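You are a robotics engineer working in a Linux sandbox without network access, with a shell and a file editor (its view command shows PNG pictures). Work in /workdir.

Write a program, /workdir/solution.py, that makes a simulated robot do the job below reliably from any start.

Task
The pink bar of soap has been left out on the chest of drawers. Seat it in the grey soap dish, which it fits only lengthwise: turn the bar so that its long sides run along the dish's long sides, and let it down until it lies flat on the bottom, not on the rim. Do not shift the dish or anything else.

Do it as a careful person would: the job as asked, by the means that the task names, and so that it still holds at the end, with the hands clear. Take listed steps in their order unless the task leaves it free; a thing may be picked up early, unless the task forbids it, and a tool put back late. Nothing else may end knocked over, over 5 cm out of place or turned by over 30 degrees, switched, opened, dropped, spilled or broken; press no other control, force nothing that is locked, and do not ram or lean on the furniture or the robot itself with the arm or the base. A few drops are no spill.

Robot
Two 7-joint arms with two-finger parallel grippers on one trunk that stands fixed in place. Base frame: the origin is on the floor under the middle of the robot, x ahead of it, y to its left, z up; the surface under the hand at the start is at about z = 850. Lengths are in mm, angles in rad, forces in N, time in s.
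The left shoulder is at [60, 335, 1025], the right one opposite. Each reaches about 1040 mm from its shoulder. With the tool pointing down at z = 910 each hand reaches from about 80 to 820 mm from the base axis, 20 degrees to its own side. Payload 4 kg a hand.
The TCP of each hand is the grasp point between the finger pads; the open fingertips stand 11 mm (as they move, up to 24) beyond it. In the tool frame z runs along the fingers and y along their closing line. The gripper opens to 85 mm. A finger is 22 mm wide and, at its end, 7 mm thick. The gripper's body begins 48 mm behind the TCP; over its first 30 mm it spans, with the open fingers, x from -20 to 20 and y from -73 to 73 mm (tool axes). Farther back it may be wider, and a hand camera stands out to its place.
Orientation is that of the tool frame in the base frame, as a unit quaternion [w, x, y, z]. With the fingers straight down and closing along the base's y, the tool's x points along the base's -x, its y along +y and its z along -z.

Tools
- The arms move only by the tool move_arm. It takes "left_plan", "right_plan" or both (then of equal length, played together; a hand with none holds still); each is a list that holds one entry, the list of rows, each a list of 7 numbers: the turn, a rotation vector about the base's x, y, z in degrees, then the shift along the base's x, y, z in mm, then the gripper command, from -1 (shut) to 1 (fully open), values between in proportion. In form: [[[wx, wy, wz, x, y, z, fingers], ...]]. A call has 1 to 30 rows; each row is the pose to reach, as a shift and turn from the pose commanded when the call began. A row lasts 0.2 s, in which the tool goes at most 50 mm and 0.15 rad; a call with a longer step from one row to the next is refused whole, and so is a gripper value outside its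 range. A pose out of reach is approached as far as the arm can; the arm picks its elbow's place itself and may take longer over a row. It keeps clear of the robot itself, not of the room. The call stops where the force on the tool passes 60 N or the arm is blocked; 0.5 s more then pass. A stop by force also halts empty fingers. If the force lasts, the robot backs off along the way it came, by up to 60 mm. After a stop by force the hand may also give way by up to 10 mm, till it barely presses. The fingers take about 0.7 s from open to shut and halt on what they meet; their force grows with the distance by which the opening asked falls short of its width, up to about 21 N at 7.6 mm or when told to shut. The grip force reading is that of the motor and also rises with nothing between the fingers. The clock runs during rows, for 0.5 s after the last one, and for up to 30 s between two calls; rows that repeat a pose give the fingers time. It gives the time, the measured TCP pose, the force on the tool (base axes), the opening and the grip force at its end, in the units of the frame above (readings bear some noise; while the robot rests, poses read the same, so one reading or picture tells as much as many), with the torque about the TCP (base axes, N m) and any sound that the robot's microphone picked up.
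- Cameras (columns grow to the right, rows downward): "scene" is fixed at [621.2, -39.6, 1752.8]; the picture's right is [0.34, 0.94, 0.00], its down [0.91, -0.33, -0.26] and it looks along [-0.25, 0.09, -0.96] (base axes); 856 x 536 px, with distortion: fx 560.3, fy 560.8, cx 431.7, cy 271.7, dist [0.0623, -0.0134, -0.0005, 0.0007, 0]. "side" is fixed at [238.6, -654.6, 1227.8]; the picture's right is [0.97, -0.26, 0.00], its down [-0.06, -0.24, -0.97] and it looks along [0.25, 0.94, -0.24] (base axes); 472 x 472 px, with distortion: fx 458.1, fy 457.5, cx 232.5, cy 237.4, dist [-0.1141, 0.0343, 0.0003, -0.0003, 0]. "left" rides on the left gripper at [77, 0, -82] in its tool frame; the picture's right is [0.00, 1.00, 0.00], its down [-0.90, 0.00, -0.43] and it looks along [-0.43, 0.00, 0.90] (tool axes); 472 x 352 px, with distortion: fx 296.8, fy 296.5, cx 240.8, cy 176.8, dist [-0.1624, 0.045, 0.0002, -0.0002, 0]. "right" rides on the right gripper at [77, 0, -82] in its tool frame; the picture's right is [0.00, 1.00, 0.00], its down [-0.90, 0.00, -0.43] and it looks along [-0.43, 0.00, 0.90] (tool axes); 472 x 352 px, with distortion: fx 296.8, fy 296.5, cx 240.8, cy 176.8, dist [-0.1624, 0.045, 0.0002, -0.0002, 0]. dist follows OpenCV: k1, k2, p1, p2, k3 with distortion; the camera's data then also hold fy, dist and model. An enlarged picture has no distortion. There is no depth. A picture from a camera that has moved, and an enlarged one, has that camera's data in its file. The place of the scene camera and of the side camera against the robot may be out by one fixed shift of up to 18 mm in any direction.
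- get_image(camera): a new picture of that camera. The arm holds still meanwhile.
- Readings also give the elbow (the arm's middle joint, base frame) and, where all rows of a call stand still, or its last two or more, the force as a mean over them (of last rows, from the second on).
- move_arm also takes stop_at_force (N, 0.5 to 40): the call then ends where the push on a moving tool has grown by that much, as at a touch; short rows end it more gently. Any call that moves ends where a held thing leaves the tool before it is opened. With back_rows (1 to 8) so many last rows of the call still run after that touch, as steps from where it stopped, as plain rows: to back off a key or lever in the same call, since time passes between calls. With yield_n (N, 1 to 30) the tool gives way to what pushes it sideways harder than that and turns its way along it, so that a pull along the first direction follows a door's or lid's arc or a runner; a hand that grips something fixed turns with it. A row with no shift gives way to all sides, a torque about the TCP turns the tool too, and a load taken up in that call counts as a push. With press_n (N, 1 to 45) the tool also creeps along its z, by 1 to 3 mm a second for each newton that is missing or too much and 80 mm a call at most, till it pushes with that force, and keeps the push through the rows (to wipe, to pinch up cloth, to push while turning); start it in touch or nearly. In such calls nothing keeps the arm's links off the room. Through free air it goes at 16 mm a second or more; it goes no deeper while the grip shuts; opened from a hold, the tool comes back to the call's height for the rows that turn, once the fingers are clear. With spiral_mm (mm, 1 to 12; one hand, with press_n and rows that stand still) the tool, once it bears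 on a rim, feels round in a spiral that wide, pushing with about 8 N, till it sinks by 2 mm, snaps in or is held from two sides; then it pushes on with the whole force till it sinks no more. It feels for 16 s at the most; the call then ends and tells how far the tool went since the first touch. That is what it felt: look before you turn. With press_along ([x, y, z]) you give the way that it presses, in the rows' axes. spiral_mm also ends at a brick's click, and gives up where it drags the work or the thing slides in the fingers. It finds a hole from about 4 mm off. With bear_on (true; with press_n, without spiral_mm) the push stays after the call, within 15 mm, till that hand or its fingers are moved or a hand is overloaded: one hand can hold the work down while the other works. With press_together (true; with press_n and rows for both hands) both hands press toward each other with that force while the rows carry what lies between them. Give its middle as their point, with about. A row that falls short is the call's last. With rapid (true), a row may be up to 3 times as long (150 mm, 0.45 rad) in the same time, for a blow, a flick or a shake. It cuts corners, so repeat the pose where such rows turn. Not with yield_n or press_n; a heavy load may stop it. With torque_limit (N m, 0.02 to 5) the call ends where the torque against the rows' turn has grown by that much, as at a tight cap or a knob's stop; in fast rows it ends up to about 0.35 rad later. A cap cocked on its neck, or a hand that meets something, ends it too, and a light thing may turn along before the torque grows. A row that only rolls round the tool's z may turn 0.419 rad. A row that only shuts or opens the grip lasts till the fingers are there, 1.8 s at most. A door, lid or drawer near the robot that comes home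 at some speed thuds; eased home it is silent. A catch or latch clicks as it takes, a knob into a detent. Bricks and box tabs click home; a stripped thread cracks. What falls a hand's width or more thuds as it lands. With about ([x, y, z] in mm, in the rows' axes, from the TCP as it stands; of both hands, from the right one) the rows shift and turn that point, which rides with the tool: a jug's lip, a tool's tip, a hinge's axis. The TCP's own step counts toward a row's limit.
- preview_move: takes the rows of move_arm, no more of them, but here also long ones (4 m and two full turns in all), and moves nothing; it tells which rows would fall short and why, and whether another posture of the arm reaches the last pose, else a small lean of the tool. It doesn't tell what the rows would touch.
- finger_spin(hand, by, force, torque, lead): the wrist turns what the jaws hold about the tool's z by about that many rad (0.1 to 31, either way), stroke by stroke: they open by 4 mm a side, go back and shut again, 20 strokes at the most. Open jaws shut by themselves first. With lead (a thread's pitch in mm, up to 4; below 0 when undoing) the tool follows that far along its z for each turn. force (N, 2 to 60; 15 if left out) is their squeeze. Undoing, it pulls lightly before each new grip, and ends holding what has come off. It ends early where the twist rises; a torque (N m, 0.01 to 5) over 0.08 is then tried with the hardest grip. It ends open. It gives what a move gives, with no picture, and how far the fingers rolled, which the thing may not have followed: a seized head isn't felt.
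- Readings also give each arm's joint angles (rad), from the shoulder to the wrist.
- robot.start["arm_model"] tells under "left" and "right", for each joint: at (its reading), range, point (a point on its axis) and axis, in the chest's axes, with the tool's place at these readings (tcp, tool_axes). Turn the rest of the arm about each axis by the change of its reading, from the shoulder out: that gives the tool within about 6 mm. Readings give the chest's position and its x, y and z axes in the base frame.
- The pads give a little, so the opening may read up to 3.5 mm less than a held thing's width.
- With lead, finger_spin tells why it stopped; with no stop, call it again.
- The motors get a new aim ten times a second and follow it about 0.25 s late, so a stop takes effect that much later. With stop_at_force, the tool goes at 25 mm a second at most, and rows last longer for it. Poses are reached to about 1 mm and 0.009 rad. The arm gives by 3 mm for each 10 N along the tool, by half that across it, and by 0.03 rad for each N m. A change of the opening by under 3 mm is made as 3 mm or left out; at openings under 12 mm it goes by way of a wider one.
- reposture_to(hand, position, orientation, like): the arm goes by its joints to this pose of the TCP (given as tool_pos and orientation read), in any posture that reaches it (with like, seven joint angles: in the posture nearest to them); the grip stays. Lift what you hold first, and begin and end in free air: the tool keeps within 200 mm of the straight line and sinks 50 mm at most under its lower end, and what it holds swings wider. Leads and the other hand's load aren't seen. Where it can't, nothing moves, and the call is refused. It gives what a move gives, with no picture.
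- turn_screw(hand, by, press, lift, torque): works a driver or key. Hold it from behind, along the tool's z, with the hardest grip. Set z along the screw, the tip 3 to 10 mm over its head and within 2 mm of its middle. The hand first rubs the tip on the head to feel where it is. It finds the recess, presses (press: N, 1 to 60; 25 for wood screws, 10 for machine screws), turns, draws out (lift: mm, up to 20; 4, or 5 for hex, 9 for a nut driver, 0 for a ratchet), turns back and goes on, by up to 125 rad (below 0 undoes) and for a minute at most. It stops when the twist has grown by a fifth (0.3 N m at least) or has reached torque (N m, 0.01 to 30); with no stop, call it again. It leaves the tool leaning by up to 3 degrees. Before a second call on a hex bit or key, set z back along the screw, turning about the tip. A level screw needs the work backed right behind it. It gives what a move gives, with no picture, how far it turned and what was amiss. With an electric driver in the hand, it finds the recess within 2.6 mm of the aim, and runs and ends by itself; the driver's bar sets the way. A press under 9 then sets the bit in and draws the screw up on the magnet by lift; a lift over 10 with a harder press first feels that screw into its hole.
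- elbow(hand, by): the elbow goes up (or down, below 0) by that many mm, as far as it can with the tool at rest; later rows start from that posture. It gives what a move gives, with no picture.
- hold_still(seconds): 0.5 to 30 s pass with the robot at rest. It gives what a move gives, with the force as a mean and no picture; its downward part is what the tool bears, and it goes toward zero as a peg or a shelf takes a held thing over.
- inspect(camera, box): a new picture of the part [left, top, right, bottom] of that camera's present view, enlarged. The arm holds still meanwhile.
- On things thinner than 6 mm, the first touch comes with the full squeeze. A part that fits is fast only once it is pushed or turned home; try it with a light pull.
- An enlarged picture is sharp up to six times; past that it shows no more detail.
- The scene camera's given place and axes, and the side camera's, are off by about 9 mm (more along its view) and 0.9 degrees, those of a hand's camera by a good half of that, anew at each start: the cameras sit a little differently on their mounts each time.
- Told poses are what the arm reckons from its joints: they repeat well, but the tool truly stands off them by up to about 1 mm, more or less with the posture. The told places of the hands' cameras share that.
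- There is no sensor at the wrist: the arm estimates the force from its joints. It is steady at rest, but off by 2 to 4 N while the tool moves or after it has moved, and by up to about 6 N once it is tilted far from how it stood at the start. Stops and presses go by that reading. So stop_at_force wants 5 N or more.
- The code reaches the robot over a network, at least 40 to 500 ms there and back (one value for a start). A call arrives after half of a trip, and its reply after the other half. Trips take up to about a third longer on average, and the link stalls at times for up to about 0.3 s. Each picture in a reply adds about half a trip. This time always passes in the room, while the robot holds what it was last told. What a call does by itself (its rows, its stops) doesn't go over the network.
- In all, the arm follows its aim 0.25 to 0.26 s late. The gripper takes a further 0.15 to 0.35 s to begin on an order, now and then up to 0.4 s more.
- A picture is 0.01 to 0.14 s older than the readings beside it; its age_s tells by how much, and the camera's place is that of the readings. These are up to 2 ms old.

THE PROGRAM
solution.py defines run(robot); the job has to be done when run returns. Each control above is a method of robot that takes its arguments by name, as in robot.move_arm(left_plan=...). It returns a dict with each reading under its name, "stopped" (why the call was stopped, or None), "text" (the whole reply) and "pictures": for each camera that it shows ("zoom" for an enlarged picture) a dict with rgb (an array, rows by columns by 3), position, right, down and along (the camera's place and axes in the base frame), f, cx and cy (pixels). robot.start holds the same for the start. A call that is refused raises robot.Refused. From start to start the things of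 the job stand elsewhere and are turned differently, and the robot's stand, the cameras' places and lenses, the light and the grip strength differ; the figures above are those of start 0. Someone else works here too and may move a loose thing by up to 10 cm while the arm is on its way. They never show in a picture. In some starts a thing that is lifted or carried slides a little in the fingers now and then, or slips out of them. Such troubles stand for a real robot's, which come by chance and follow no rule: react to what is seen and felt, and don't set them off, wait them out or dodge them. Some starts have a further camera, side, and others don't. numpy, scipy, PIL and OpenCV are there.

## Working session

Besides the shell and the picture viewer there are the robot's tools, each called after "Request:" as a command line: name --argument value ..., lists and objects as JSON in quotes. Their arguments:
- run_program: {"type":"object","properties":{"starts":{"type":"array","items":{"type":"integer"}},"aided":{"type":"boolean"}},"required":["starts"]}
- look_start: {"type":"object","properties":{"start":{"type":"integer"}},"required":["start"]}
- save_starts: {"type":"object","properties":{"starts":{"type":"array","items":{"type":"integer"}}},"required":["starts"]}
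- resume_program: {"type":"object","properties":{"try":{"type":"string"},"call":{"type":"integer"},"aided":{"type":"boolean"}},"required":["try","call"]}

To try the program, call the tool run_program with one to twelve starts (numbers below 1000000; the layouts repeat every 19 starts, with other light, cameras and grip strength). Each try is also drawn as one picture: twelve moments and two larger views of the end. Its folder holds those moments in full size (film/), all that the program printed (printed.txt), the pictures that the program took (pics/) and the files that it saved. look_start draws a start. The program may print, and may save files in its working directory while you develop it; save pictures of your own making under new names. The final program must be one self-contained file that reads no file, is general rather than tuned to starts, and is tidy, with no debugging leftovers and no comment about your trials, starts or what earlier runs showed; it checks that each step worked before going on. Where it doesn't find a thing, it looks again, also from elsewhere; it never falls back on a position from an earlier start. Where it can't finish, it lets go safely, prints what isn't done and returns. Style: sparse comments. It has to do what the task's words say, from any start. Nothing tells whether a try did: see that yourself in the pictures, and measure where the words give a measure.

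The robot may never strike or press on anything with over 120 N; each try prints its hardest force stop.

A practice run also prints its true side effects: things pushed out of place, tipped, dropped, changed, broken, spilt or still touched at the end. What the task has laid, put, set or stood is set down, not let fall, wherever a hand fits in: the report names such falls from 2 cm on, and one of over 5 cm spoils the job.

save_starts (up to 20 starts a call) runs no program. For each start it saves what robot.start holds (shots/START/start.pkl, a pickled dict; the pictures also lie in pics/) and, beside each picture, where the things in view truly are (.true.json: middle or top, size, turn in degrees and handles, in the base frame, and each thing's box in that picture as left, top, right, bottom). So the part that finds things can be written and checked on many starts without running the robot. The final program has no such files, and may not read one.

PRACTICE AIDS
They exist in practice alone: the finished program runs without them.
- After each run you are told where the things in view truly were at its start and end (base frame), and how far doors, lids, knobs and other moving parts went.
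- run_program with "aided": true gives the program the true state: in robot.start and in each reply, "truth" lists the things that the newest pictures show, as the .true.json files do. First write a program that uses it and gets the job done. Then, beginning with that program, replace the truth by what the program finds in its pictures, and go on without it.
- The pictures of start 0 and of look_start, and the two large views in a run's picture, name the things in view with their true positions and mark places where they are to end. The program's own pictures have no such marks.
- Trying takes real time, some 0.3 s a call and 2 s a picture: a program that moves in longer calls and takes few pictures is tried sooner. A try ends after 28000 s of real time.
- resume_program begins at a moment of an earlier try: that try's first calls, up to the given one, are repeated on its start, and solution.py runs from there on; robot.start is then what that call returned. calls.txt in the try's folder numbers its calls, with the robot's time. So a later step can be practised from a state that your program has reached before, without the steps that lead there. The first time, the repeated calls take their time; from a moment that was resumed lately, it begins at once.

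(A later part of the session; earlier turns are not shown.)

```bash
cd /workdir && ls dev && cat dev/build.sh && wc -l dev/*.py && cat dev/a_head.py dev/b_see.py
```

```text
a_head.py
b_see.py
build.sh
c_room.py
cam.py
ch.py
col.py
d_arm.py
e1.py
e2.py
e3.py
e4.py
e_plan.py
f_job.py
learn.py
learn2.py
learn3.py
learn4.py
lib.py
load.pkl
m.png
mont.py
mounts.pkl
mounts2.pkl
p0.py
right.png
safe_v1.py
scene_0.png
scene_1.png
scene_2.png
show.py
sub.py
t_bel.py
t_coarse.py
t_drag.py
t_fit.py
t_hand.py
t_join.py
t_load.py
t_load2.py
t_load3.py
t_load4.py
t_map.py
t_oven.py
t_oven2.py
t_plan.py
t_wood.py
t_wood2.py
t_wood3.py
t_x.py
tab.py
wood.pkl
x_both.py
x_drop.py
x_mirror.py
x_orbit.py
x_prev.py
x_settle.py
x_slide.py
x_slide2.py
x_text.py
z_dev.py
#!/bin/bash
# build.sh            -> final solution.py ;  build.sh VERBOSE CHEAT [experiment.py] -> with harness
cd /workdir/dev
cat a_head.py b_see.py c_room.py d_arm.py e_plan.py f_job.py > ../solution.py
if [ -n "$1" ]; then cat z_dev.py >> ../solution.py; echo "VERBOSE, CHEAT_OVEN = $1, $2" >> ../solution.py; [ -n "$3" ] && cat $3 >> ../solution.py; fi
python3 -m py_compile ../solution.py
   158 dev/a_head.py
   200 dev/b_see.py
    87 dev/c_room.py
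    16 dev/cam.py
    10 dev/ch.py
    27 dev/col.py
   117 dev/d_arm.py
    23 dev/e1.py
    33 dev/e2.py
    39 dev/e3.py
    30 dev/e4.py
   151 dev/e_plan.py
   354 dev/f_job.py
    53 dev/learn.py
    49 dev/learn2.py
    59 dev/learn3.py
    73 dev/learn4.py
    33 dev/lib.py
    14 dev/mont.py
    74 dev/p0.py
  1028 dev/safe_v1.py
    10 dev/show.py
     4 dev/sub.py
    23 dev/t_bel.py
    13 dev/t_coarse.py
    26 dev/t_drag.py
    13 dev/t_fit.py
    21 dev/t_hand.py
    13 dev/t_join.py
    25 dev/t_load.py
    14 dev/t_load2.py
    20 dev/t_load3.py
    14 dev/t_load4.py
    16 dev/t_map.py
    27 dev/t_oven.py
    15 dev/t_oven2.py
    28 dev/t_plan.py
    33 dev/t_wood.py
    16 dev/t_wood2.py
     7 dev/t_wood3.py
    28 dev/t_x.py
    13 dev/tab.py
    24 dev/x_both.py
    40 dev/x_drop.py
     6 dev/x_mirror.py
    18 dev/x_orbit.py
    10 dev/x_prev.py
    12 dev/x_settle.py
    24 dev/x_slide.py
    25 dev/x_slide2.py
     2 dev/x_text.py
    69 dev/z_dev.py
  3237 total
"""Seat the pink bar of soap lengthwise in the grey soap dish.

Lengths are in mm and angles in rad, in the robot's base frame. A pose is (place, rotation matrix).
"""
import contextlib
import functools
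import itertools

import cv2
import numpy as np
from scipy.ndimage import binary_fill_holes, distance_transform_edt, gaussian_filter1d
from scipy.spatial.transform import Rotation

DEG = np.pi / 180
UP = np.array([0.0, 0.0, 1.0])
DOWN = np.diag([-1.0, 1.0, -1.0])
TOP = 850.0
RIM, RIBS = TOP + 24, TOP + 9
OVEN_TOP = TOP + 255
REST_ROLL = -5.3  # degrees: the bar's domed face rests on a flat to one side of its middle
CAMERA_PLACE = np.array([77.0, 0.0, -82.0])
CAMERA_AXIS = np.array([-0.43, 0.0, 0.903])


class Setback(Exception):
    """A step did not work out: look again and plan anew."""


# ---------------------------------------------------------------- geometry

def rot(v):
    return Rotation.from_rotvec(v).as_matrix()


def rotvec(R):
    return Rotation.from_matrix(R).as_rotvec()


def yawed(angle):
    return rot(np.multiply.outer(angle, UP))


def unit(v):
    return v / np.maximum(np.linalg.norm(v, axis=-1, keepdims=True), 1e-9)


def swing(a, b):
    """Rotation vector of the shortest turn from direction a to direction b."""
    a, b = unit(a), unit(b)
    return unit(np.cross(a, b)) * np.arccos(np.clip(np.sum(a * b, -1, keepdims=True), -1, 1))


def lean_and_yaw(R):
    lean = swing(UP, R[:, 2])
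    flat = rot(-lean) @ R
    return lean, np.arctan2(flat[1, 0], flat[0, 0])


def level(R):
    return yawed(np.arctan2(R[1, 0], R[0, 0]))


def roll_of(R):
    return np.arcsin(R[2, 1]) / DEG


def about(axis, degrees):
    return rot(np.multiply.outer(degrees * DEG, np.eye(3)[axis]))


def wrap(angle, period=2 * np.pi):
    return (angle + period / 2) % period - period / 2


def placed(points, pose):
    return points @ np.swapaxes(pose[1], -1, -2) + pose[0][..., None, :]


def compose(a, b):
    return a[0] + (a[1] @ b[0][..., None])[..., 0], a[1] @ b[1]


def inverse(pose):
    back = np.swapaxes(pose[1], -1, -2)
    return -(back @ pose[0][..., None])[..., 0], back


def nudged(pose, change):
    return pose[0] + change[:3], rot(change[3:]) @ pose[1]


def box_distance(points, half, radius=0.0):
    """Signed distance from a rounded box about the origin."""
    q = abs(points) - half + radius
    return np.linalg.norm(np.maximum(q, 0), axis=-1) + np.minimum(q.max(-1), 0) - radius


# ---------------------------------------------------------------- shapes

def mirrored(points, axes):
    for axis in axes:
        points = np.vstack([points, points * (1 - 2 * np.eye(3)[axis])])
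    return points


def soap_points():
    t = np.linspace(0.03, np.pi / 2 - 0.03, 12)
    r = (np.cos(t) ** 3.05 + np.sin(t) ** 3.05) ** (-1 / 3.05)
    sections = [(0, 28.22, 15.0), (16, 27.83, 15.0), (27, 27.1, 15.0), (32.1, 25.5, 14.8), (36.1, 22.4, 14.0),
                (39.1, 18.5, 12.8), (41.6, 13.4, 11.1), (43.1, 8.6, 8.5), (43.6, 6.2, 7.4)]
    quarter = [np.c_[np.full(len(t), x), b * r * np.cos(t), c * r * np.sin(t)] for x, b, c in sections]
    return mirrored(np.vstack(quarter), (0, 1, 2))


def dish_points():
    t = np.linspace(0, np.pi / 2, 10)
    levels = [(62.05, 44.5, 25, 11.7), (62.05, 44.5, 25, 10.9), (51.9, 33.7, 29, -12)]
    quarter = [np.c_[a - r + r * np.cos(t), b - r + r * np.sin(t), np.full(len(t), z)] for a, b, r, z in levels]
    return mirrored(np.vstack(quarter), (0, 1))


class Thing:
    """A convex outline with a tint: log(R/G) and log(B/G), less those of the wood."""

    def __init__(self, name, slot, points, corner, tint, contrast):
        self.name, self.slot, self.points, self.corner = name, slot, points, corner
        self.tint, self.contrast = np.array(tint), np.array(contrast, np.float32)
        self.half = points.max(0)


SOAP = Thing('bar of soap', slice(6, 12), soap_points(), 22, (0.17, 0.35), (1, 1))
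PINCHED = Thing('bar of soap', SOAP.slot, SOAP.points * [1, 0.963, 1], 22, SOAP.tint, SOAP.contrast)
DISH = Thing('soap dish', slice(12, 18), dish_points(), 25, (-0.18, 0.25), (-1, 1))


def fingertip(width):
    """How far the fingertips stand beyond the TCP at this opening."""
    return np.sqrt(57.5 ** 2 - (width / 2 - 5.5) ** 2) - 33


def finger_points(width):
    """Points round the finger on the tool's +y side, from the pad's tip up to the knuckle."""
    inner, tip = width / 2, fingertip(width)
    profile = [(8, 0, 0), (8, 7, 0), (11, 0, 3), (11, 7, 3), (7, 13.5, 6), (7.5, 16, 11), (9, 19, 17),
               (11, 0, 38), (11, 23, 25), (14, 32, 44), (19, 14, 48)]
    points = [(x, inner + out, tip - back) for x, out, back in profile] + [(15, 61 + width / 7, -65)]
    return mirrored(np.array(points), (0,))


def hand_spheres(width):
    """The hand as rows of (x, y, z, radius) in the tool frame; radius 0 marks the fingers."""
    fingers = np.pad(mirrored(finger_points(width), (1,)), ((0, 0), (0, 1)))
    wrist = [(0, 0, -z, 41) for z in range(100, 260, 15)] + [(0, 0, -265, 52), (0, 0, -310, 66)]
    plug_box = [(-58, y, z, 6) for y in (-13, 13) for z in (-80, -108)]
    cameras = [(82, 0, -92, 23)] + [(72, y, -145, 20) for y in (-30, 0, 30)]
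    return np.vstack([fingers, wrist, plug_box, cameras])


# ---------------------------------------------------------------- seeing

CELL = 2.0
CORNER = np.array([150.0, -500.0])
GRID = np.dstack(np.meshgrid(np.arange(CORNER[0], 1060, CELL), np.arange(CORNER[1], 600, CELL), indexing='ij'))


class View:
    """A picture with its camera. The mount is the camera's error, shared by all of its pictures."""

    def __init__(self, picture, mount, hidden=()):
        self.mount = mount
        self.axes = np.array([picture['right'], picture['down'], picture['along']], float)
        self.position = np.array(picture['position'], float)
        self.focal = np.array([picture['f'], picture.get('fy', picture['f'])])
        self.centre = np.array([picture['cx'], picture['cy']])
        self.dist = picture.get('dist', np.zeros(5))
        rgb = np.asarray(picture['rgb'], np.float32)
        self.size = np.array(rgb.shape[1::-1])
        self.logs = np.log(rgb + 12)
        smooth = np.log(cv2.GaussianBlur(rgb, (0, 0), 0.8) + 3)
        tint = smooth[..., [0, 2]] - smooth[..., 1:2]
        self.tint = tint - self.wood_tint(tint[::3, ::3], rgb[::3, ::3, 1])
        self.hidden = hidden

    @staticmethod
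    def wood_tint(tints, brightness):
        """The wood is the least blue of the large, well-lit surfaces."""
        tints = tints[brightness >= 0.4 * np.median(brightness)]
        wood = np.median(tints[tints[:, 1] <= np.percentile(tints[:, 1], 10)], 0)
        for _ in range(4):
            wood = np.average(tints, 0, np.exp(-np.sum((tints - wood) ** 2, 1) / 0.06 ** 2) + 1e-9)
        return wood

    def eye(self):
        return self.position + self.mount[:3] @ self.axes

    def project(self, points, change=0.0):
        mount = self.mount + change
        p = (points - self.position - mount[:3] @ self.axes) @ (rot(mount[3:]) @ self.axes).T
        x, y = (p[..., k] / np.maximum(p[..., 2], 1.0) for k in (0, 1))
        k1, k2, p1, p2, k3 = self.dist
        r2 = np.minimum(x * x + y * y, 2.0)
        k = 1 + r2 * (k1 + r2 * (k2 + r2 * k3))
        bent = np.stack([x * k + 2 * p1 * x * y + p2 * r2, y * k + 2 * p2 * x * y + p1 * r2], -1)
        return np.clip(bent * self.focal + self.centre, -1e4, 1e4)

    def scale(self, point):
        return self.focal[0] / max((point - self.eye()) @ self.axes[2], 1.0)

    @staticmethod
    def sample(image, uv):
        return cv2.remap(image, uv.astype(np.float32), None, cv2.INTER_LINEAR, borderMode=cv2.BORDER_REPLICATE)

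    def shows(self, uv):
        """Which of these pixels lie in the picture and not behind the fingers or what they hold."""
        mask = np.full(self.size[::-1], 255, np.uint8)
        for points in self.hidden:
            hull = cv2.convexHull(self.project(points).astype(np.int32))
            cv2.fillConvexPoly(mask, hull, 0)
            cv2.polylines(mask, [hull], True, 0, int(5 * self.scale(points[0])) + 1)
        inside = ((uv > 3) & (uv < self.size - 4)).all(-1)
        u, v = np.moveaxis(np.clip(uv, 0, self.size - 1).astype(int), -1, 0)
        return inside & (mask[v, u] > 0)

    def plan_view(self, image, z):
        """The image laid on the grid at height z, and where it is seen."""
        uv = self.project(np.dstack([GRID, np.full(GRID.shape[:2], z)]))
        return self.sample(image, uv), self.shows(uv)

    def likeness(self, tint, spread=0.15):
        return 1 / (1 + (np.linalg.norm(self.tint - np.float32(tint), axis=-1) / spread) ** 6)


def candidates(view, thing, near=None):
    """The three level poses at which the thing's footprint best matches its tint, with their scores."""
    like = view.likeness(thing.tint, 0.2)
    if thing is DISH:
        like = np.maximum(like, 0.6 * view.likeness(SOAP.tint, 0.2))
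    z = TOP + round(thing.half[2]) if near is None or thing is DISH else near[2]
    like, seen = view.plan_view(like, z + 18 - thing.half[2])
    signed = ((2 * like - 1) * seen).astype(np.float32)
    span = np.arange(-42, 43) * CELL
    offsets = np.dstack(np.meshgrid(span, span, indexing='ij'))
    yaws = np.arange(0, 180, 10) * DEG
    scores = []
    for yaw in yaws:
        d = box_distance(offsets @ yawed(yaw)[:2, :2], thing.half[:2], thing.corner)
        inside, ring = (d < -1) & (d > -20), (d > 3) & (d < 13)
        scores.append(cv2.filter2D(signed, -1, inside / inside.sum() - ring / ring.sum()))
    score, turn = np.max(scores, 0), np.argmax(scores, 0)
    if near is not None:
        score[np.linalg.norm(GRID - near[:2], axis=-1) > 140] = 0
    found = []
    while len(found) < 3 and score.max() > 0.45:
        best = np.unravel_index(score.argmax(), score.shape)
        found.append(((np.r_[GRID[best], z], yawed(yaws[turn[best]])), score[best]))
        score[np.linalg.norm(GRID - GRID[best], axis=-1) < 30] = 0
    return found


def outline(view, thing, pose, count=90):
    """Evenly spaced points of the thing's silhouette, in its own frame, and their normals in the picture."""
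    uv = view.project(placed(thing.points, pose))
    loop = cv2.convexHull(uv.astype(np.float32), returnPoints=False)[:, 0]
    loop = np.r_[loop, loop[0]]
    sides = np.diff(uv[loop], axis=0)
    length = np.r_[0, np.cumsum(np.linalg.norm(sides, axis=1))]
    at = (np.arange(count) + 0.5) / count * length[-1]
    points = np.stack([np.interp(at, length, column) for column in thing.points[loop].T], 1)
    return points, unit(sides[np.clip(np.searchsorted(length, at) - 1, 0, None)][:, ::-1] * [1, -1])


def edges(view, thing, uv, normals, span):
    """Along each normal: the sharpest step near to where the thing's tint ends, and whether there is one."""
    t = np.arange(-span - 8, span + 8, 0.5)
    lines = uv[:, None] + normals[:, None] * t[:, None]
    along = (normals[:, ::-1] * [-1, 1])[:, None]
    image = np.dstack([view.tint @ thing.contrast, view.logs])
    profiles = np.mean([view.sample(image, lines + k * along) for k in range(-2, 3)], 0)
    drop = -10 * gaussian_filter1d(profiles[..., 0], 4, axis=1, order=1) * (abs(t) < span + 2) * view.shows(lines)
    slope = gaussian_filter1d(profiles[..., 1:], 1.5, axis=1, order=1)
    sharp = np.linalg.norm(slope - 0.7 * slope.mean(-1, keepdims=True), axis=-1)
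    window = np.exp(-0.5 * ((t - t[drop.argmax(1), None] - 0.5) / 2) ** 2)
    peak = np.clip((sharp * window).argmax(1), 1, len(t) - 2)
    before, top, after = (sharp[np.arange(len(uv)), peak + k] for k in (-1, 0, 1))
    fine = np.clip(0.5 * (before - after) / np.minimum(before - 2 * top + after, -1e-6), -1, 1)
    return uv + normals * (t[peak] + 0.5 * fine)[:, None], drop.max(1) > 0.08


def fit_outline(view, thing, pose, covariance):
    """Robust Kalman update of (mount, soap, dish) from the thing's silhouette.

    Returns the change, the new covariance, and the shares of the outline that are in sight and that fit.
    """
    prior = np.linalg.inv(covariance)
    change = np.zeros(18)
    scale = view.scale(pose[0])
    for span in (12, 8, 5, 3, 2, 1.5):
        points, normals = outline(view, thing, nudged(pose, change[thing.slot]))

        def pixels(x):
            return view.project(placed(points, nudged(pose, x[thing.slot])), x[:6])

        visible = view.shows(pixels(change))
        found, strong = edges(view, thing, pixels(change), normals, span * scale)
        for _ in range(3):
            miss = [np.sum((pixels(change + step) - found) * normals, 1) / scale
                    for step in np.vstack([np.zeros(18), 1e-4 * np.eye(18)])]
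            jacobian = (np.array(miss[1:]) - miss[0]) / 1e-4
            weight = visible * strong / (1 + (miss[0] / (0.35 * span)) ** 2) ** 2 / (0.3 * span + 0.1) ** 2
            information = prior + (jacobian * weight) @ jacobian.T
            change = change - np.linalg.solve(information, prior @ change + jacobian @ (weight * miss[0]))
    fitting = visible & strong & (abs(miss[0]) < max(0.9, 0.8 / scale))
    return change, np.linalg.inv(information), visible.mean(), fitting.mean()


class Belief:
    """The poses of the bar and the dish and the error of the hand camera's mount, estimated together."""

    FLAT = np.array([20, 20, 0.4, 0.4 * DEG, 0.4 * DEG, 20 * DEG])
    RESTING = np.array([20, 20, 0.4, 6 * DEG, 0.4 * DEG, 20 * DEG])
    GRIPPED = np.array([8, 0.7, 5, 2 * DEG, 4 * DEG, 1 * DEG])
    ANYHOW = np.array([20, 20, 10, 10 * DEG, 10 * DEG, 20 * DEG])
    DRIFT = np.array([0.5, 0.5, 0.5, 1 * DEG, 1 * DEG, 0.2 * DEG])

    def __init__(self):
        self.mount = np.zeros(6)
        self.poses = {}
        self.covariance = np.diag(np.r_[2.5, 2.5, 5, [0.4 * DEG] * 3, self.FLAT, self.FLAT] ** 2)

    def widened(self, thing, spread, axes, forget=True):
        """The covariance with this spread, along the thing's own axes, added to what is known of it or in its place."""
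        covariance = self.covariance.copy()
        if forget:
            covariance[thing.slot] = covariance[:, thing.slot] = 0
        turn = np.kron(np.eye(2), axes)
        covariance[thing.slot, thing.slot] += turn @ np.diag(spread ** 2) @ turn.T
        return covariance

    def assume(self, thing, pose, spread):
        self.poses[thing], self.covariance = pose, self.widened(thing, spread, pose[1])

    def observe(self, view, thing, guess, spread, least=0.55, shape=None):
        """Fit the thing near the guess. If it is where it was before, join the two sightings."""
        fits, shape, before = [], shape or thing, self.poses.get(thing)
        change, covariance, visible, fitting = fit_outline(view, shape, guess, self.widened(thing, spread, guess[1]))
        if fitting > max(least, 0.6 * visible):
            fits.append((fitting - 0.1, guess, change, covariance))
        if before and np.linalg.norm(before[0] - guess[0]) < 60:
            prior = self.widened(thing, np.minimum(spread / 8, self.DRIFT), before[1], forget=False)
            change, covariance, visible, fitting = fit_outline(view, shape, before, prior)
            if fitting > max(least / 2, 0.6 * visible) and change @ np.linalg.solve(prior, change) < 25:
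                fits.append((fitting, before, change, covariance))
        if fits:
            _, self.poses[thing], change, self.covariance = max(fits, key=lambda fit: fit[0])
            self.poses = {other: nudged(pose, change[other.slot]) for other, pose in self.poses.items()}
            self.mount += change[:6]
        return bool(fits)
```

```bash
cd /workdir && cat dev/c_room.py dev/d_arm.py
```

```text
# ---------------------------------------------------------------- the room

def oven_side(views, least):
    """The y of the oven's side wall; None if it doesn't stand out.

    The wall mirrors the wood, so its upper edge shows as a long, straight step to a brighter grey.
    """
    y, length = GRID[0, :, 1], 0
    across = np.float32([[-0.5, -0.5, 0, 0.5, 0.5]])
    for view in views:
        image = np.dstack([view.tint @ DISH.contrast / 0.1, view.logs.mean(-1) / 0.15])
        image, seen = view.plan_view(image, OVEN_TOP - 5)
        step = np.clip(cv2.filter2D(image, -1, across).min(-1), 0, 1) ** 2
        length += CELL * (step * cv2.erode(seen.astype(np.uint8), np.ones(across.shape))).sum(0) * (y > least)
    near = abs(y - y[length.argmax()]) < 15
    if length.max() < max(130, 2 * length[~near].max()):
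        return None
    return np.average(y, weights=near * np.maximum(length - length.max() / 2, 0))


def dish_gap(points, dish, hollow=True):
    """Least distance of a group of points from the dish. Its first point decides on which side of the wall it is."""
    z = points[..., 2]
    local = placed(points.reshape(-1, 3), inverse(dish)).reshape(points.shape)
    wall = box_distance(local[..., :2], DISH.half[:2], DISH.corner) + 0.42 * np.clip(RIM - z, 0, RIM - TOP)
    within = np.minimum(np.maximum(-wall - 2.4, z - RIM), z - RIBS)
    return np.where(hollow & (wall[..., :1] < 0), within, np.maximum(wall, z - RIM)).min(-1)


def finger_gap(pose, opening, dish):
    finger = finger_points(opening)
    return np.minimum(*(dish_gap(placed(finger * [1, side, 1], pose), dish) for side in (-1, 1)))


class Room:
    """What the hand must keep clear of: the oven, the wall behind the chest and whatever isn't bare wood.

    Such things count as low trays with a rim, but for the red timer and for places that no picture shows.
    """

    HEIGHTS = TOP + np.array([10, 15, 58])
    RED = (0.92, 0.15)

    def __init__(self, views, side, dish):
        self.side = side
        wood, _ = self.covered(views, (0, 0), 0.15, TOP + 8)
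        bar, _ = self.covered(views, SOAP.tint, 0.18, TOP + 8)
        red, seen = self.covered(views, self.RED, 0.4, TOP + 50)
        beside = GRID[..., 1] < side
        own = box_distance((GRID - dish[0][:2]) @ dish[1][:2, :2], DISH.half[:2], DISH.corner) < 8
        _, parts = cv2.connectedComponents((wood | bar | own).astype(np.uint8), connectivity=4)
        free = self.opened(parts == np.bincount(parts[parts > 0]).argmax(), True)
        strip = beside & (GRID[..., 1] > side - 250)
        ended = ((free & strip).sum(1) * CELL < 40) & (GRID[:, 0, 0] > dish[0][0])
        self.back = GRID[ended, 0, 0].min(initial=GRID[-1, 0, 0])
        low = beside & ~free
        rims = low & (distance_transform_edt(~free | bar) * CELL < 18)
        tall = self.opened((red | ~(seen | free)) & beside, False)
        self.distances = np.dstack([distance_transform_edt(~mask) for mask in (low, rims, tall)]) * CELL - [0, 0, 6]

    @staticmethod
    def covered(views, tint, spread, z):
        """Where any of the views shows this tint at this height, and where any shows anything."""
        like, seen = map(np.array, zip(*(view.plan_view(view.likeness(tint, spread), z) for view in views)))
        return (seen & (like > 0.5)).any(0), seen.any(0)

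    @staticmethod
    def opened(mask, fill):
        kind = cv2.MORPH_CLOSE if fill else cv2.MORPH_OPEN
        return cv2.morphologyEx(mask.astype(np.uint8), kind, np.ones((3, 3), np.uint8)) > 0

    def gap(self, points):
        x, y, z = np.moveaxis(points, -1, 0)
        i, j = np.moveaxis(np.clip((points[..., :2] - CORNER) / CELL + 0.5, 0, np.array(GRID.shape[:2]) - 1), -1, 0)
        oven = np.maximum(self.side - y, z - OVEN_TOP) - 3
        wall = self.back - x - 35 * (z > TOP + 150)
        clutter = np.maximum(self.distances[i.astype(int), j.astype(int)], z[..., None] - self.HEIGHTS).min(-1) - 1
        return np.minimum(np.minimum(oven, wall), clutter)

    def clearance(self, spheres, pose):
        return (self.gap(placed(spheres[:, :3], pose)) - spheres[:, 3]).min(-1)


def headroom(spheres, pose):
    return (placed(spheres[:, :3], pose)[..., 2] - spheres[:, 3]).min(-1) - TOP


# ---------------------------------------------------------------- the arm

SHOULDER = np.array([60.0, -335.0, 1025.0])
UPPER_ARM, FOREARM, HAND = 420.8, 314.3, 309.5


def posture(pose):
    """With the right elbow up: the wrist's distance from the shoulder, its bend and its roll."""
    across, along = pose[1][..., 1], pose[1][..., 2]
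    wrist = pose[0] - HAND * along - SHOULDER
    stretch = np.linalg.norm(wrist, axis=-1, keepdims=True)
    out = wrist / stretch
    foot = (stretch ** 2 + UPPER_ARM ** 2 - FOREARM ** 2) / (2 * stretch)
    elbow = out * foot + unit(UP - out * out[..., 2:]) * np.sqrt(np.maximum(UPPER_ARM ** 2 - foot ** 2, 0))
    forearm = unit(wrist - elbow)
    hinge = np.cross(along, forearm)
    roll = np.arctan2(-np.sum(np.cross(hinge, across) * along, -1), np.sum(hinge * across, -1))
    return stretch[..., 0], np.arccos(np.clip(np.sum(forearm * along, -1), -1, 1)), roll


def comfortable(pose, reach=728):
    stretch, bend, roll = posture(pose)
    return (stretch < reach) & (bend > 0.3) & (bend < 2.0) & (abs(roll) < 2.75)


def backed(pose, distance):
    return pose[0] - np.expand_dims(distance, -1) * pose[1][..., 2], pose[1]


def raised(pose, height):
    return pose[0] + np.multiply.outer(height, UP), pose[1]


def chosen(poses, index):
    return poses[0][index], poses[1][index]


def single(pose):
    return pose[0][None], pose[1][None]


def joined(paths):
    return np.concatenate([path[0] for path in paths]), np.concatenate([path[1] for path in paths])


def turn_between(a, b):
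    return np.linalg.norm(rotvec(a[1] @ np.swapaxes(b[1], -1, -2)), axis=-1)


def close(a, b, distance, degrees):
    return np.linalg.norm(a[0] - b[0]) < distance and turn_between(a, b) < degrees * DEG


def between(a, b, upright=DOWN, long_way=False):
    """Closely spaced poses from a to b. The lean and the yaw of R @ upright change evenly."""
    (lean_a, yaw_a), (lean_b, yaw_b) = lean_and_yaw(a[1] @ upright), lean_and_yaw(b[1] @ upright)
    turn = wrap(yaw_b - yaw_a)
    turn -= long_way * np.copysign(2 * np.pi, turn)
    count = 1 + int(max(np.linalg.norm(b[0] - a[0]) / 2, (abs(turn) + np.linalg.norm(lean_b - lean_a)) / 0.01))
    s = np.arange(1, count + 1)[:, None] / count
    turns = rot(lean_a + s * (lean_b - lean_a)) @ yawed(yaw_a + s[:, 0] * turn) @ upright.T
    return a[0] + s * (b[0] - a[0]), turns


class Arm:
    def __init__(self, robot, hand):
        self.robot, self.hand, self.state, self.opening = robot, hand, robot.start, 85.0

    @property
    def pose(self):
        w, x, y, z = self.state[f'{self.hand}_orientation']
        return np.array(self.state[f'{self.hand}_tool_pos'], float), Rotation.from_quat([x, y, z, w]).as_matrix()

    @property
    def width(self):
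        return self.state[f'{self.hand}_gripper_width']

    def plan(self, path):
        place, turn = self.pose
        turns = rotvec(path[1] @ turn.T)
        for i in range(1, len(turns)):
            if np.linalg.norm(turns[i] - turns[i - 1]) > np.pi:
                turns[i] -= 2 * np.pi * unit(turns[i])
        fingers = np.full(len(turns), self.opening / 42.5 - 1)
        return {f'{self.hand}_plan': [np.c_[turns / DEG, path[0] - place, fingers].tolist()]}

    def reaches(self, path):
        rows = np.unique(np.linspace(0, len(path[0]) - 1, 31)[1:].round().astype(int))
        return 'every row is in reach' in self.robot.preview_move(**self.plan(chosen(path, rows)))['text']

    def follow(self, path, pace, **options):
        """Run along the path at so many mm a row, till its end or a stop."""
        behind = joined([single(self.pose), chosen(path, slice(-1))])
        steps = np.maximum(np.linalg.norm(path[0] - behind[0], axis=1), 260 * turn_between(path, behind))
        rows = np.flatnonzero(np.diff(np.r_[np.floor(np.cumsum(steps / pace)), -1]))
        for part in np.array_split(rows, 1 + (len(rows) - 1) // 30):
            self.state = self.robot.move_arm(**self.plan(chosen(path, part)), **options)
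            if self.state['stopped']:
                return

    def go(self, goal, pace, **options):
        self.follow(between(self.pose, goal), pace, **options)

    def press(self, force):
        still = joined([single(self.pose)] * 5)
        self.state = self.robot.move_arm(**self.plan(still), press_n=force, press_along=[0, 0, -1])

    def ease_off(self):
        """End a press so slowly that what was pressed does not rock."""
        heights = np.linspace(0, 7, 30)
        self.state = self.robot.move_arm(**self.plan(joined([single(raised(self.pose, h)) for h in heights])))

    def grip(self, opening):
        self.opening = opening
        self.state = self.robot.move_arm(**self.plan(between(self.pose, self.pose)))
```

```bash
cd /workdir && cat dev/e_plan.py
```

```text
# ---------------------------------------------------------------- planning

APPROACH_OPENING, HOLD_WIDTH, RELEASE_OPENING = 70.0, 55.0, 59.0
HOVER, DRAG_FORCE = 55.0, 11
CARRY_Z = RIM + 29
BAR_SPHERES = np.pad(SOAP.points[::7], ((0, 0), (0, 1)))


def combinations(*ranges):
    return np.array(list(itertools.product(*ranges)), float).T


def tightness(clearance):
    return np.where(clearance > 0, 0.025 * np.maximum(14 - clearance, 0) ** 2, np.inf)


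def unrolled(bar):
    return bar[0], bar[1] @ about(0, -np.clip(roll_of(bar[1]), REST_ROLL, -REST_ROLL))


def side_grips():
    """Poses of the tool in the bar's frame, with both pads past its widest, and how awkward each is."""
    flip, pitch, roll, bite = combinations((0, 180), range(-40, 25, 8), range(-16, 17, 4), (3.5, 7))
    turn = about(0, roll) @ about(2, flip) @ DOWN @ about(1, -pitch)
    depth = np.maximum(4.5, bite + SOAP.half[1] * np.sin(abs(roll) * DEG))
    place = (depth - fingertip(HOLD_WIDTH))[:, None] * turn[:, :, 2]
    return (place, turn), 0.001 * pitch ** 2 + 0.1 * np.maximum(pitch, 0) + 0.012 * roll ** 2 + 0.9 * (7 - bite)


class Planner:
    """Its options are (cost, tool pose, opening, what follows). A detour is what it costs to grip the bar twice."""

    def __init__(self, room, dish, detour=12):
        self.room, self.dish, self.detour = room, dish, detour

    def approach_cost(self, pose, opening=APPROACH_OPENING):
        """What it costs to come in along the tool's axis to these poses; infinite where the hand doesn't fit."""
        spheres = hand_spheres(opening)
        stages = [backed(pose, distance) for distance in (0, 15, HOVER)]
        clearance = np.min([self.room.clearance(spheres, stage) for stage in stages], 0)
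        cost = tightness(clearance) + tightness(4 * finger_gap(pose, opening, self.dish) + 4)
        return np.where((headroom(spheres, pose) > 2) & comfortable(stages[0]) & comfortable(stages[-1]), cost, np.inf)

    def seatings(self, grip):
        """For grips (the tool in the bar's frame): tool poses that seat the bar, their costs, and how early to let go.

        A leaning hand keeps its lower finger off the rim by a slight roll or shift of the bar, or by stopping short.
        """
        flip, mirror, extra, shift = combinations((0, 180), (0, 1), (0, -2, 2.5, 5, 10, 16), (0, -2, 2, -4, 4))
        flat = level(self.dish[1]) @ about(2, flip)
        turn = flat @ about(0, (REST_ROLL - extra) * (1 - 2 * mirror))
        middle = np.c_[np.tile(self.dish[0][:2], (len(turn), 1)), RIBS - (turn[:, 2] @ SOAP.points.T).min(1)]
        bars = middle + shift[:, None] * flat[:, :, 1], turn
        pose = compose(bars, (grip[0][..., None, :], grip[1][..., None, :, :]))
        early = np.full(pose[0].shape[:-1], 99.0)
        for height in (13, 10, 7, 5, 3, 1.5, 0):
            early[finger_gap(raised(pose, height), RELEASE_OPENING, self.dish) > 0.5] = height
        pose = raised(pose, early)
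        cost = tightness(self.room.clearance(hand_spheres(RELEASE_OPENING), pose))
        cost += 7 * mirror + 0.5 * abs(extra) + 6 * (extra > 5) + 0.3 * abs(shift) + 0.5 * early
        fits = (early < 99) & comfortable(pose) & comfortable(backed(pose, 36 - early), 732)
        return pose, np.where(fits, cost, np.inf), early

    def grips(self):
        grips, awkward = side_grips()
        seats, costs, _ = self.seatings(grips)
        return grips, awkward, seats, costs, posture(seats)[2]

    def grasps(self, bar):
        """Ways to grip the bar, each followed by the pose that seats it, or by None if it has to be gripped anew."""
        grips, awkward, seats, seat_cost, seat_roll = self.grips
        poses = compose(bar, grips)
        cost = np.where(finger_gap(poses, HOLD_WIDTH, self.dish) > 0, self.approach_cost(poses) + awkward, np.inf)
        after = seat_cost + 0.3 * abs(posture(poses)[2][:, None] - seat_roll)
        detour = after.min() + self.detour
        return [(cost[i] + min(after[i, k], detour), chosen(poses, i), APPROACH_OPENING,
                 chosen(seats, (i, k)) if after[i, k] < detour else None)
                for i, k in enumerate(after.argmin(1)) if np.isfinite(cost[i] + detour)]

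    def ease(self, bar):
        return min([way[0] for way in self.grasps(bar)], default=np.inf)

    def from_dish(self, points):
        return box_distance(placed(points, inverse(self.dish))[..., :2], DISH.half[:2], DISH.corner).min(-1)

    def room_for(self, bars):
        points = placed(BAR_SPHERES[:, :3], bars) * [1, 1, 0] + TOP * UP
        return np.minimum(self.room.gap(points).min(-1), self.from_dish(points))

    def spots(self, bar, reach, turns):
        """Free poses near the bar's, well inside the chest's edges and off the cord at its back, with their costs."""
        x, y, turn = combinations(*[np.linspace(-reach, reach, 19)] * 2, turns)
        shift = np.c_[x, y, 0 * x] @ level(bar[1]).T
        poses = (np.r_[bar[0][:2], TOP + SOAP.half[2]] + shift,
                 level(bar[1]) @ about(2, turn) @ about(0, np.copysign(REST_ROLL, roll_of(bar[1]))))
        inner, outer = (np.minimum(bar[0][:2], (self.room.back - depth, self.room.side - width))
                        for depth, width in ((250, 200), (380, 330)))
        cost = tightness((self.room_for(poses) - 4) / 1.5) + 0.2 * np.maximum(poses[0][:, 0] - self.room.back + 150, 0)
        cost += 0.02 * np.hypot(x, y) + 0.01 * abs(turn) + 0.08 * np.maximum(inner - poses[0][:, :2], 0).sum(1)
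        fine = np.flatnonzero(np.isfinite(cost) & (poses[0][:, :2] > outer - 1).all(1))
        return chosen(poses, fine), cost[fine]

    def rests(self, tool, held):
        """Tool poses that set the held bar down where it can be gripped well, the best first."""
        spots, cost = self.spots(compose(tool, held), 225, range(-180, 180, 30))
        poses = compose(spots, inverse(held))
        cost += self.approach_cost(poses) + 0.3 * abs(posture(poses)[2] - posture(tool)[2])
        cost += 0.03 * np.maximum(200 - np.linalg.norm(spots[0] - self.dish[0], axis=1), 0)
        best = [i for i in cost.argsort()[:250] if np.isfinite(cost[i])]
        return [chosen(poses, i) for i in sorted(best, key=lambda i: cost[i] + min(self.ease(chosen(spots, i)), 99))]

    def presses(self, bars, yaw, opening, middle):
        """Ways to press on the bar with both fingertips at its first pose, each followed by those for the others."""
        flip, lean = combinations((yaw, yaw + 180), range(-36, 37, 6))
        turn = about(2, flip) @ DOWN @ about(1, -lean)
        heel = np.c_[9.5 * np.sign(lean), 0 * lean, 0 * lean + fingertip(opening)]
        first, *strokes = (compose(bar, (middle - (turn @ heel[..., None])[..., 0], turn)) for bar in bars)
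        cost = sum(self.approach_cost(pose, opening) for pose in (first, *strokes))
        cost += 0.02 * abs(lean) + 0.05 * np.maximum(lean, 0) + 10 * (opening < HOLD_WIDTH)
        fine = np.flatnonzero(np.isfinite(cost) & (abs(posture(first)[2] - posture(strokes[-1])[2]) < 2))
        return [(cost[i], chosen(first, i), opening, [chosen(pose, i) for pose in strokes]) for i in fine]

    def slides(self, bars, aside):
        """Ways to slide the bar by its shoulders: those at its ends or, where the hand doesn't fit, at its sides."""
        return (self.presses(map(unrolled, bars), 90, 76, (0, aside, SOAP.half[2] - 2))
                or self.presses(bars, 0, 44, (0, 0, SOAP.half[2] - 3)))

    def drags(self, bar):
        """Ways to slide the bar to where it can be gripped."""
        options = []
        goals, cost = self.spots(bar, 90, range(-60, 61, 15))
        cost += 0.02 * turn_between(goals, bar) / DEG
        for i in cost.argsort():
            if len(options) > 400:
                break
            goal = chosen(goals, i)
            room = self.room_for(joined([single(bar), between(bar, goal, np.eye(3))]))
            if (room > np.minimum(np.maximum.accumulate(room), 3) - 2).all():
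                sideways = unit((goal[0] - bar[0]) @ (bar[1] + goal[1]))[1]
                ways = self.slides([bar, goal], np.clip(-25 * sideways, -7, 7))
                after = self.ease(goal) if ways else np.inf
                options += [(way + cost[i] + after, *rest) for way, *rest in ways if np.isfinite(after)]
        return options

    def settles(self, bar):
        """Ways to centre the bar in the dish. The last stroke rolls it onto the flat that it lay on at first."""
        turn = level(self.dish[1]) @ about(2, 180 * (bar[1][:, 0] @ self.dish[1][:, 0] < 0))
        middle = np.r_[self.dish[0][:2], RIBS + SOAP.half[2]]
        goals = [(middle + across * turn[:, 1], turn @ about(0, REST_ROLL)) for across in (-6, 3)]
        return self.slides([bar, *goals], 7)
```

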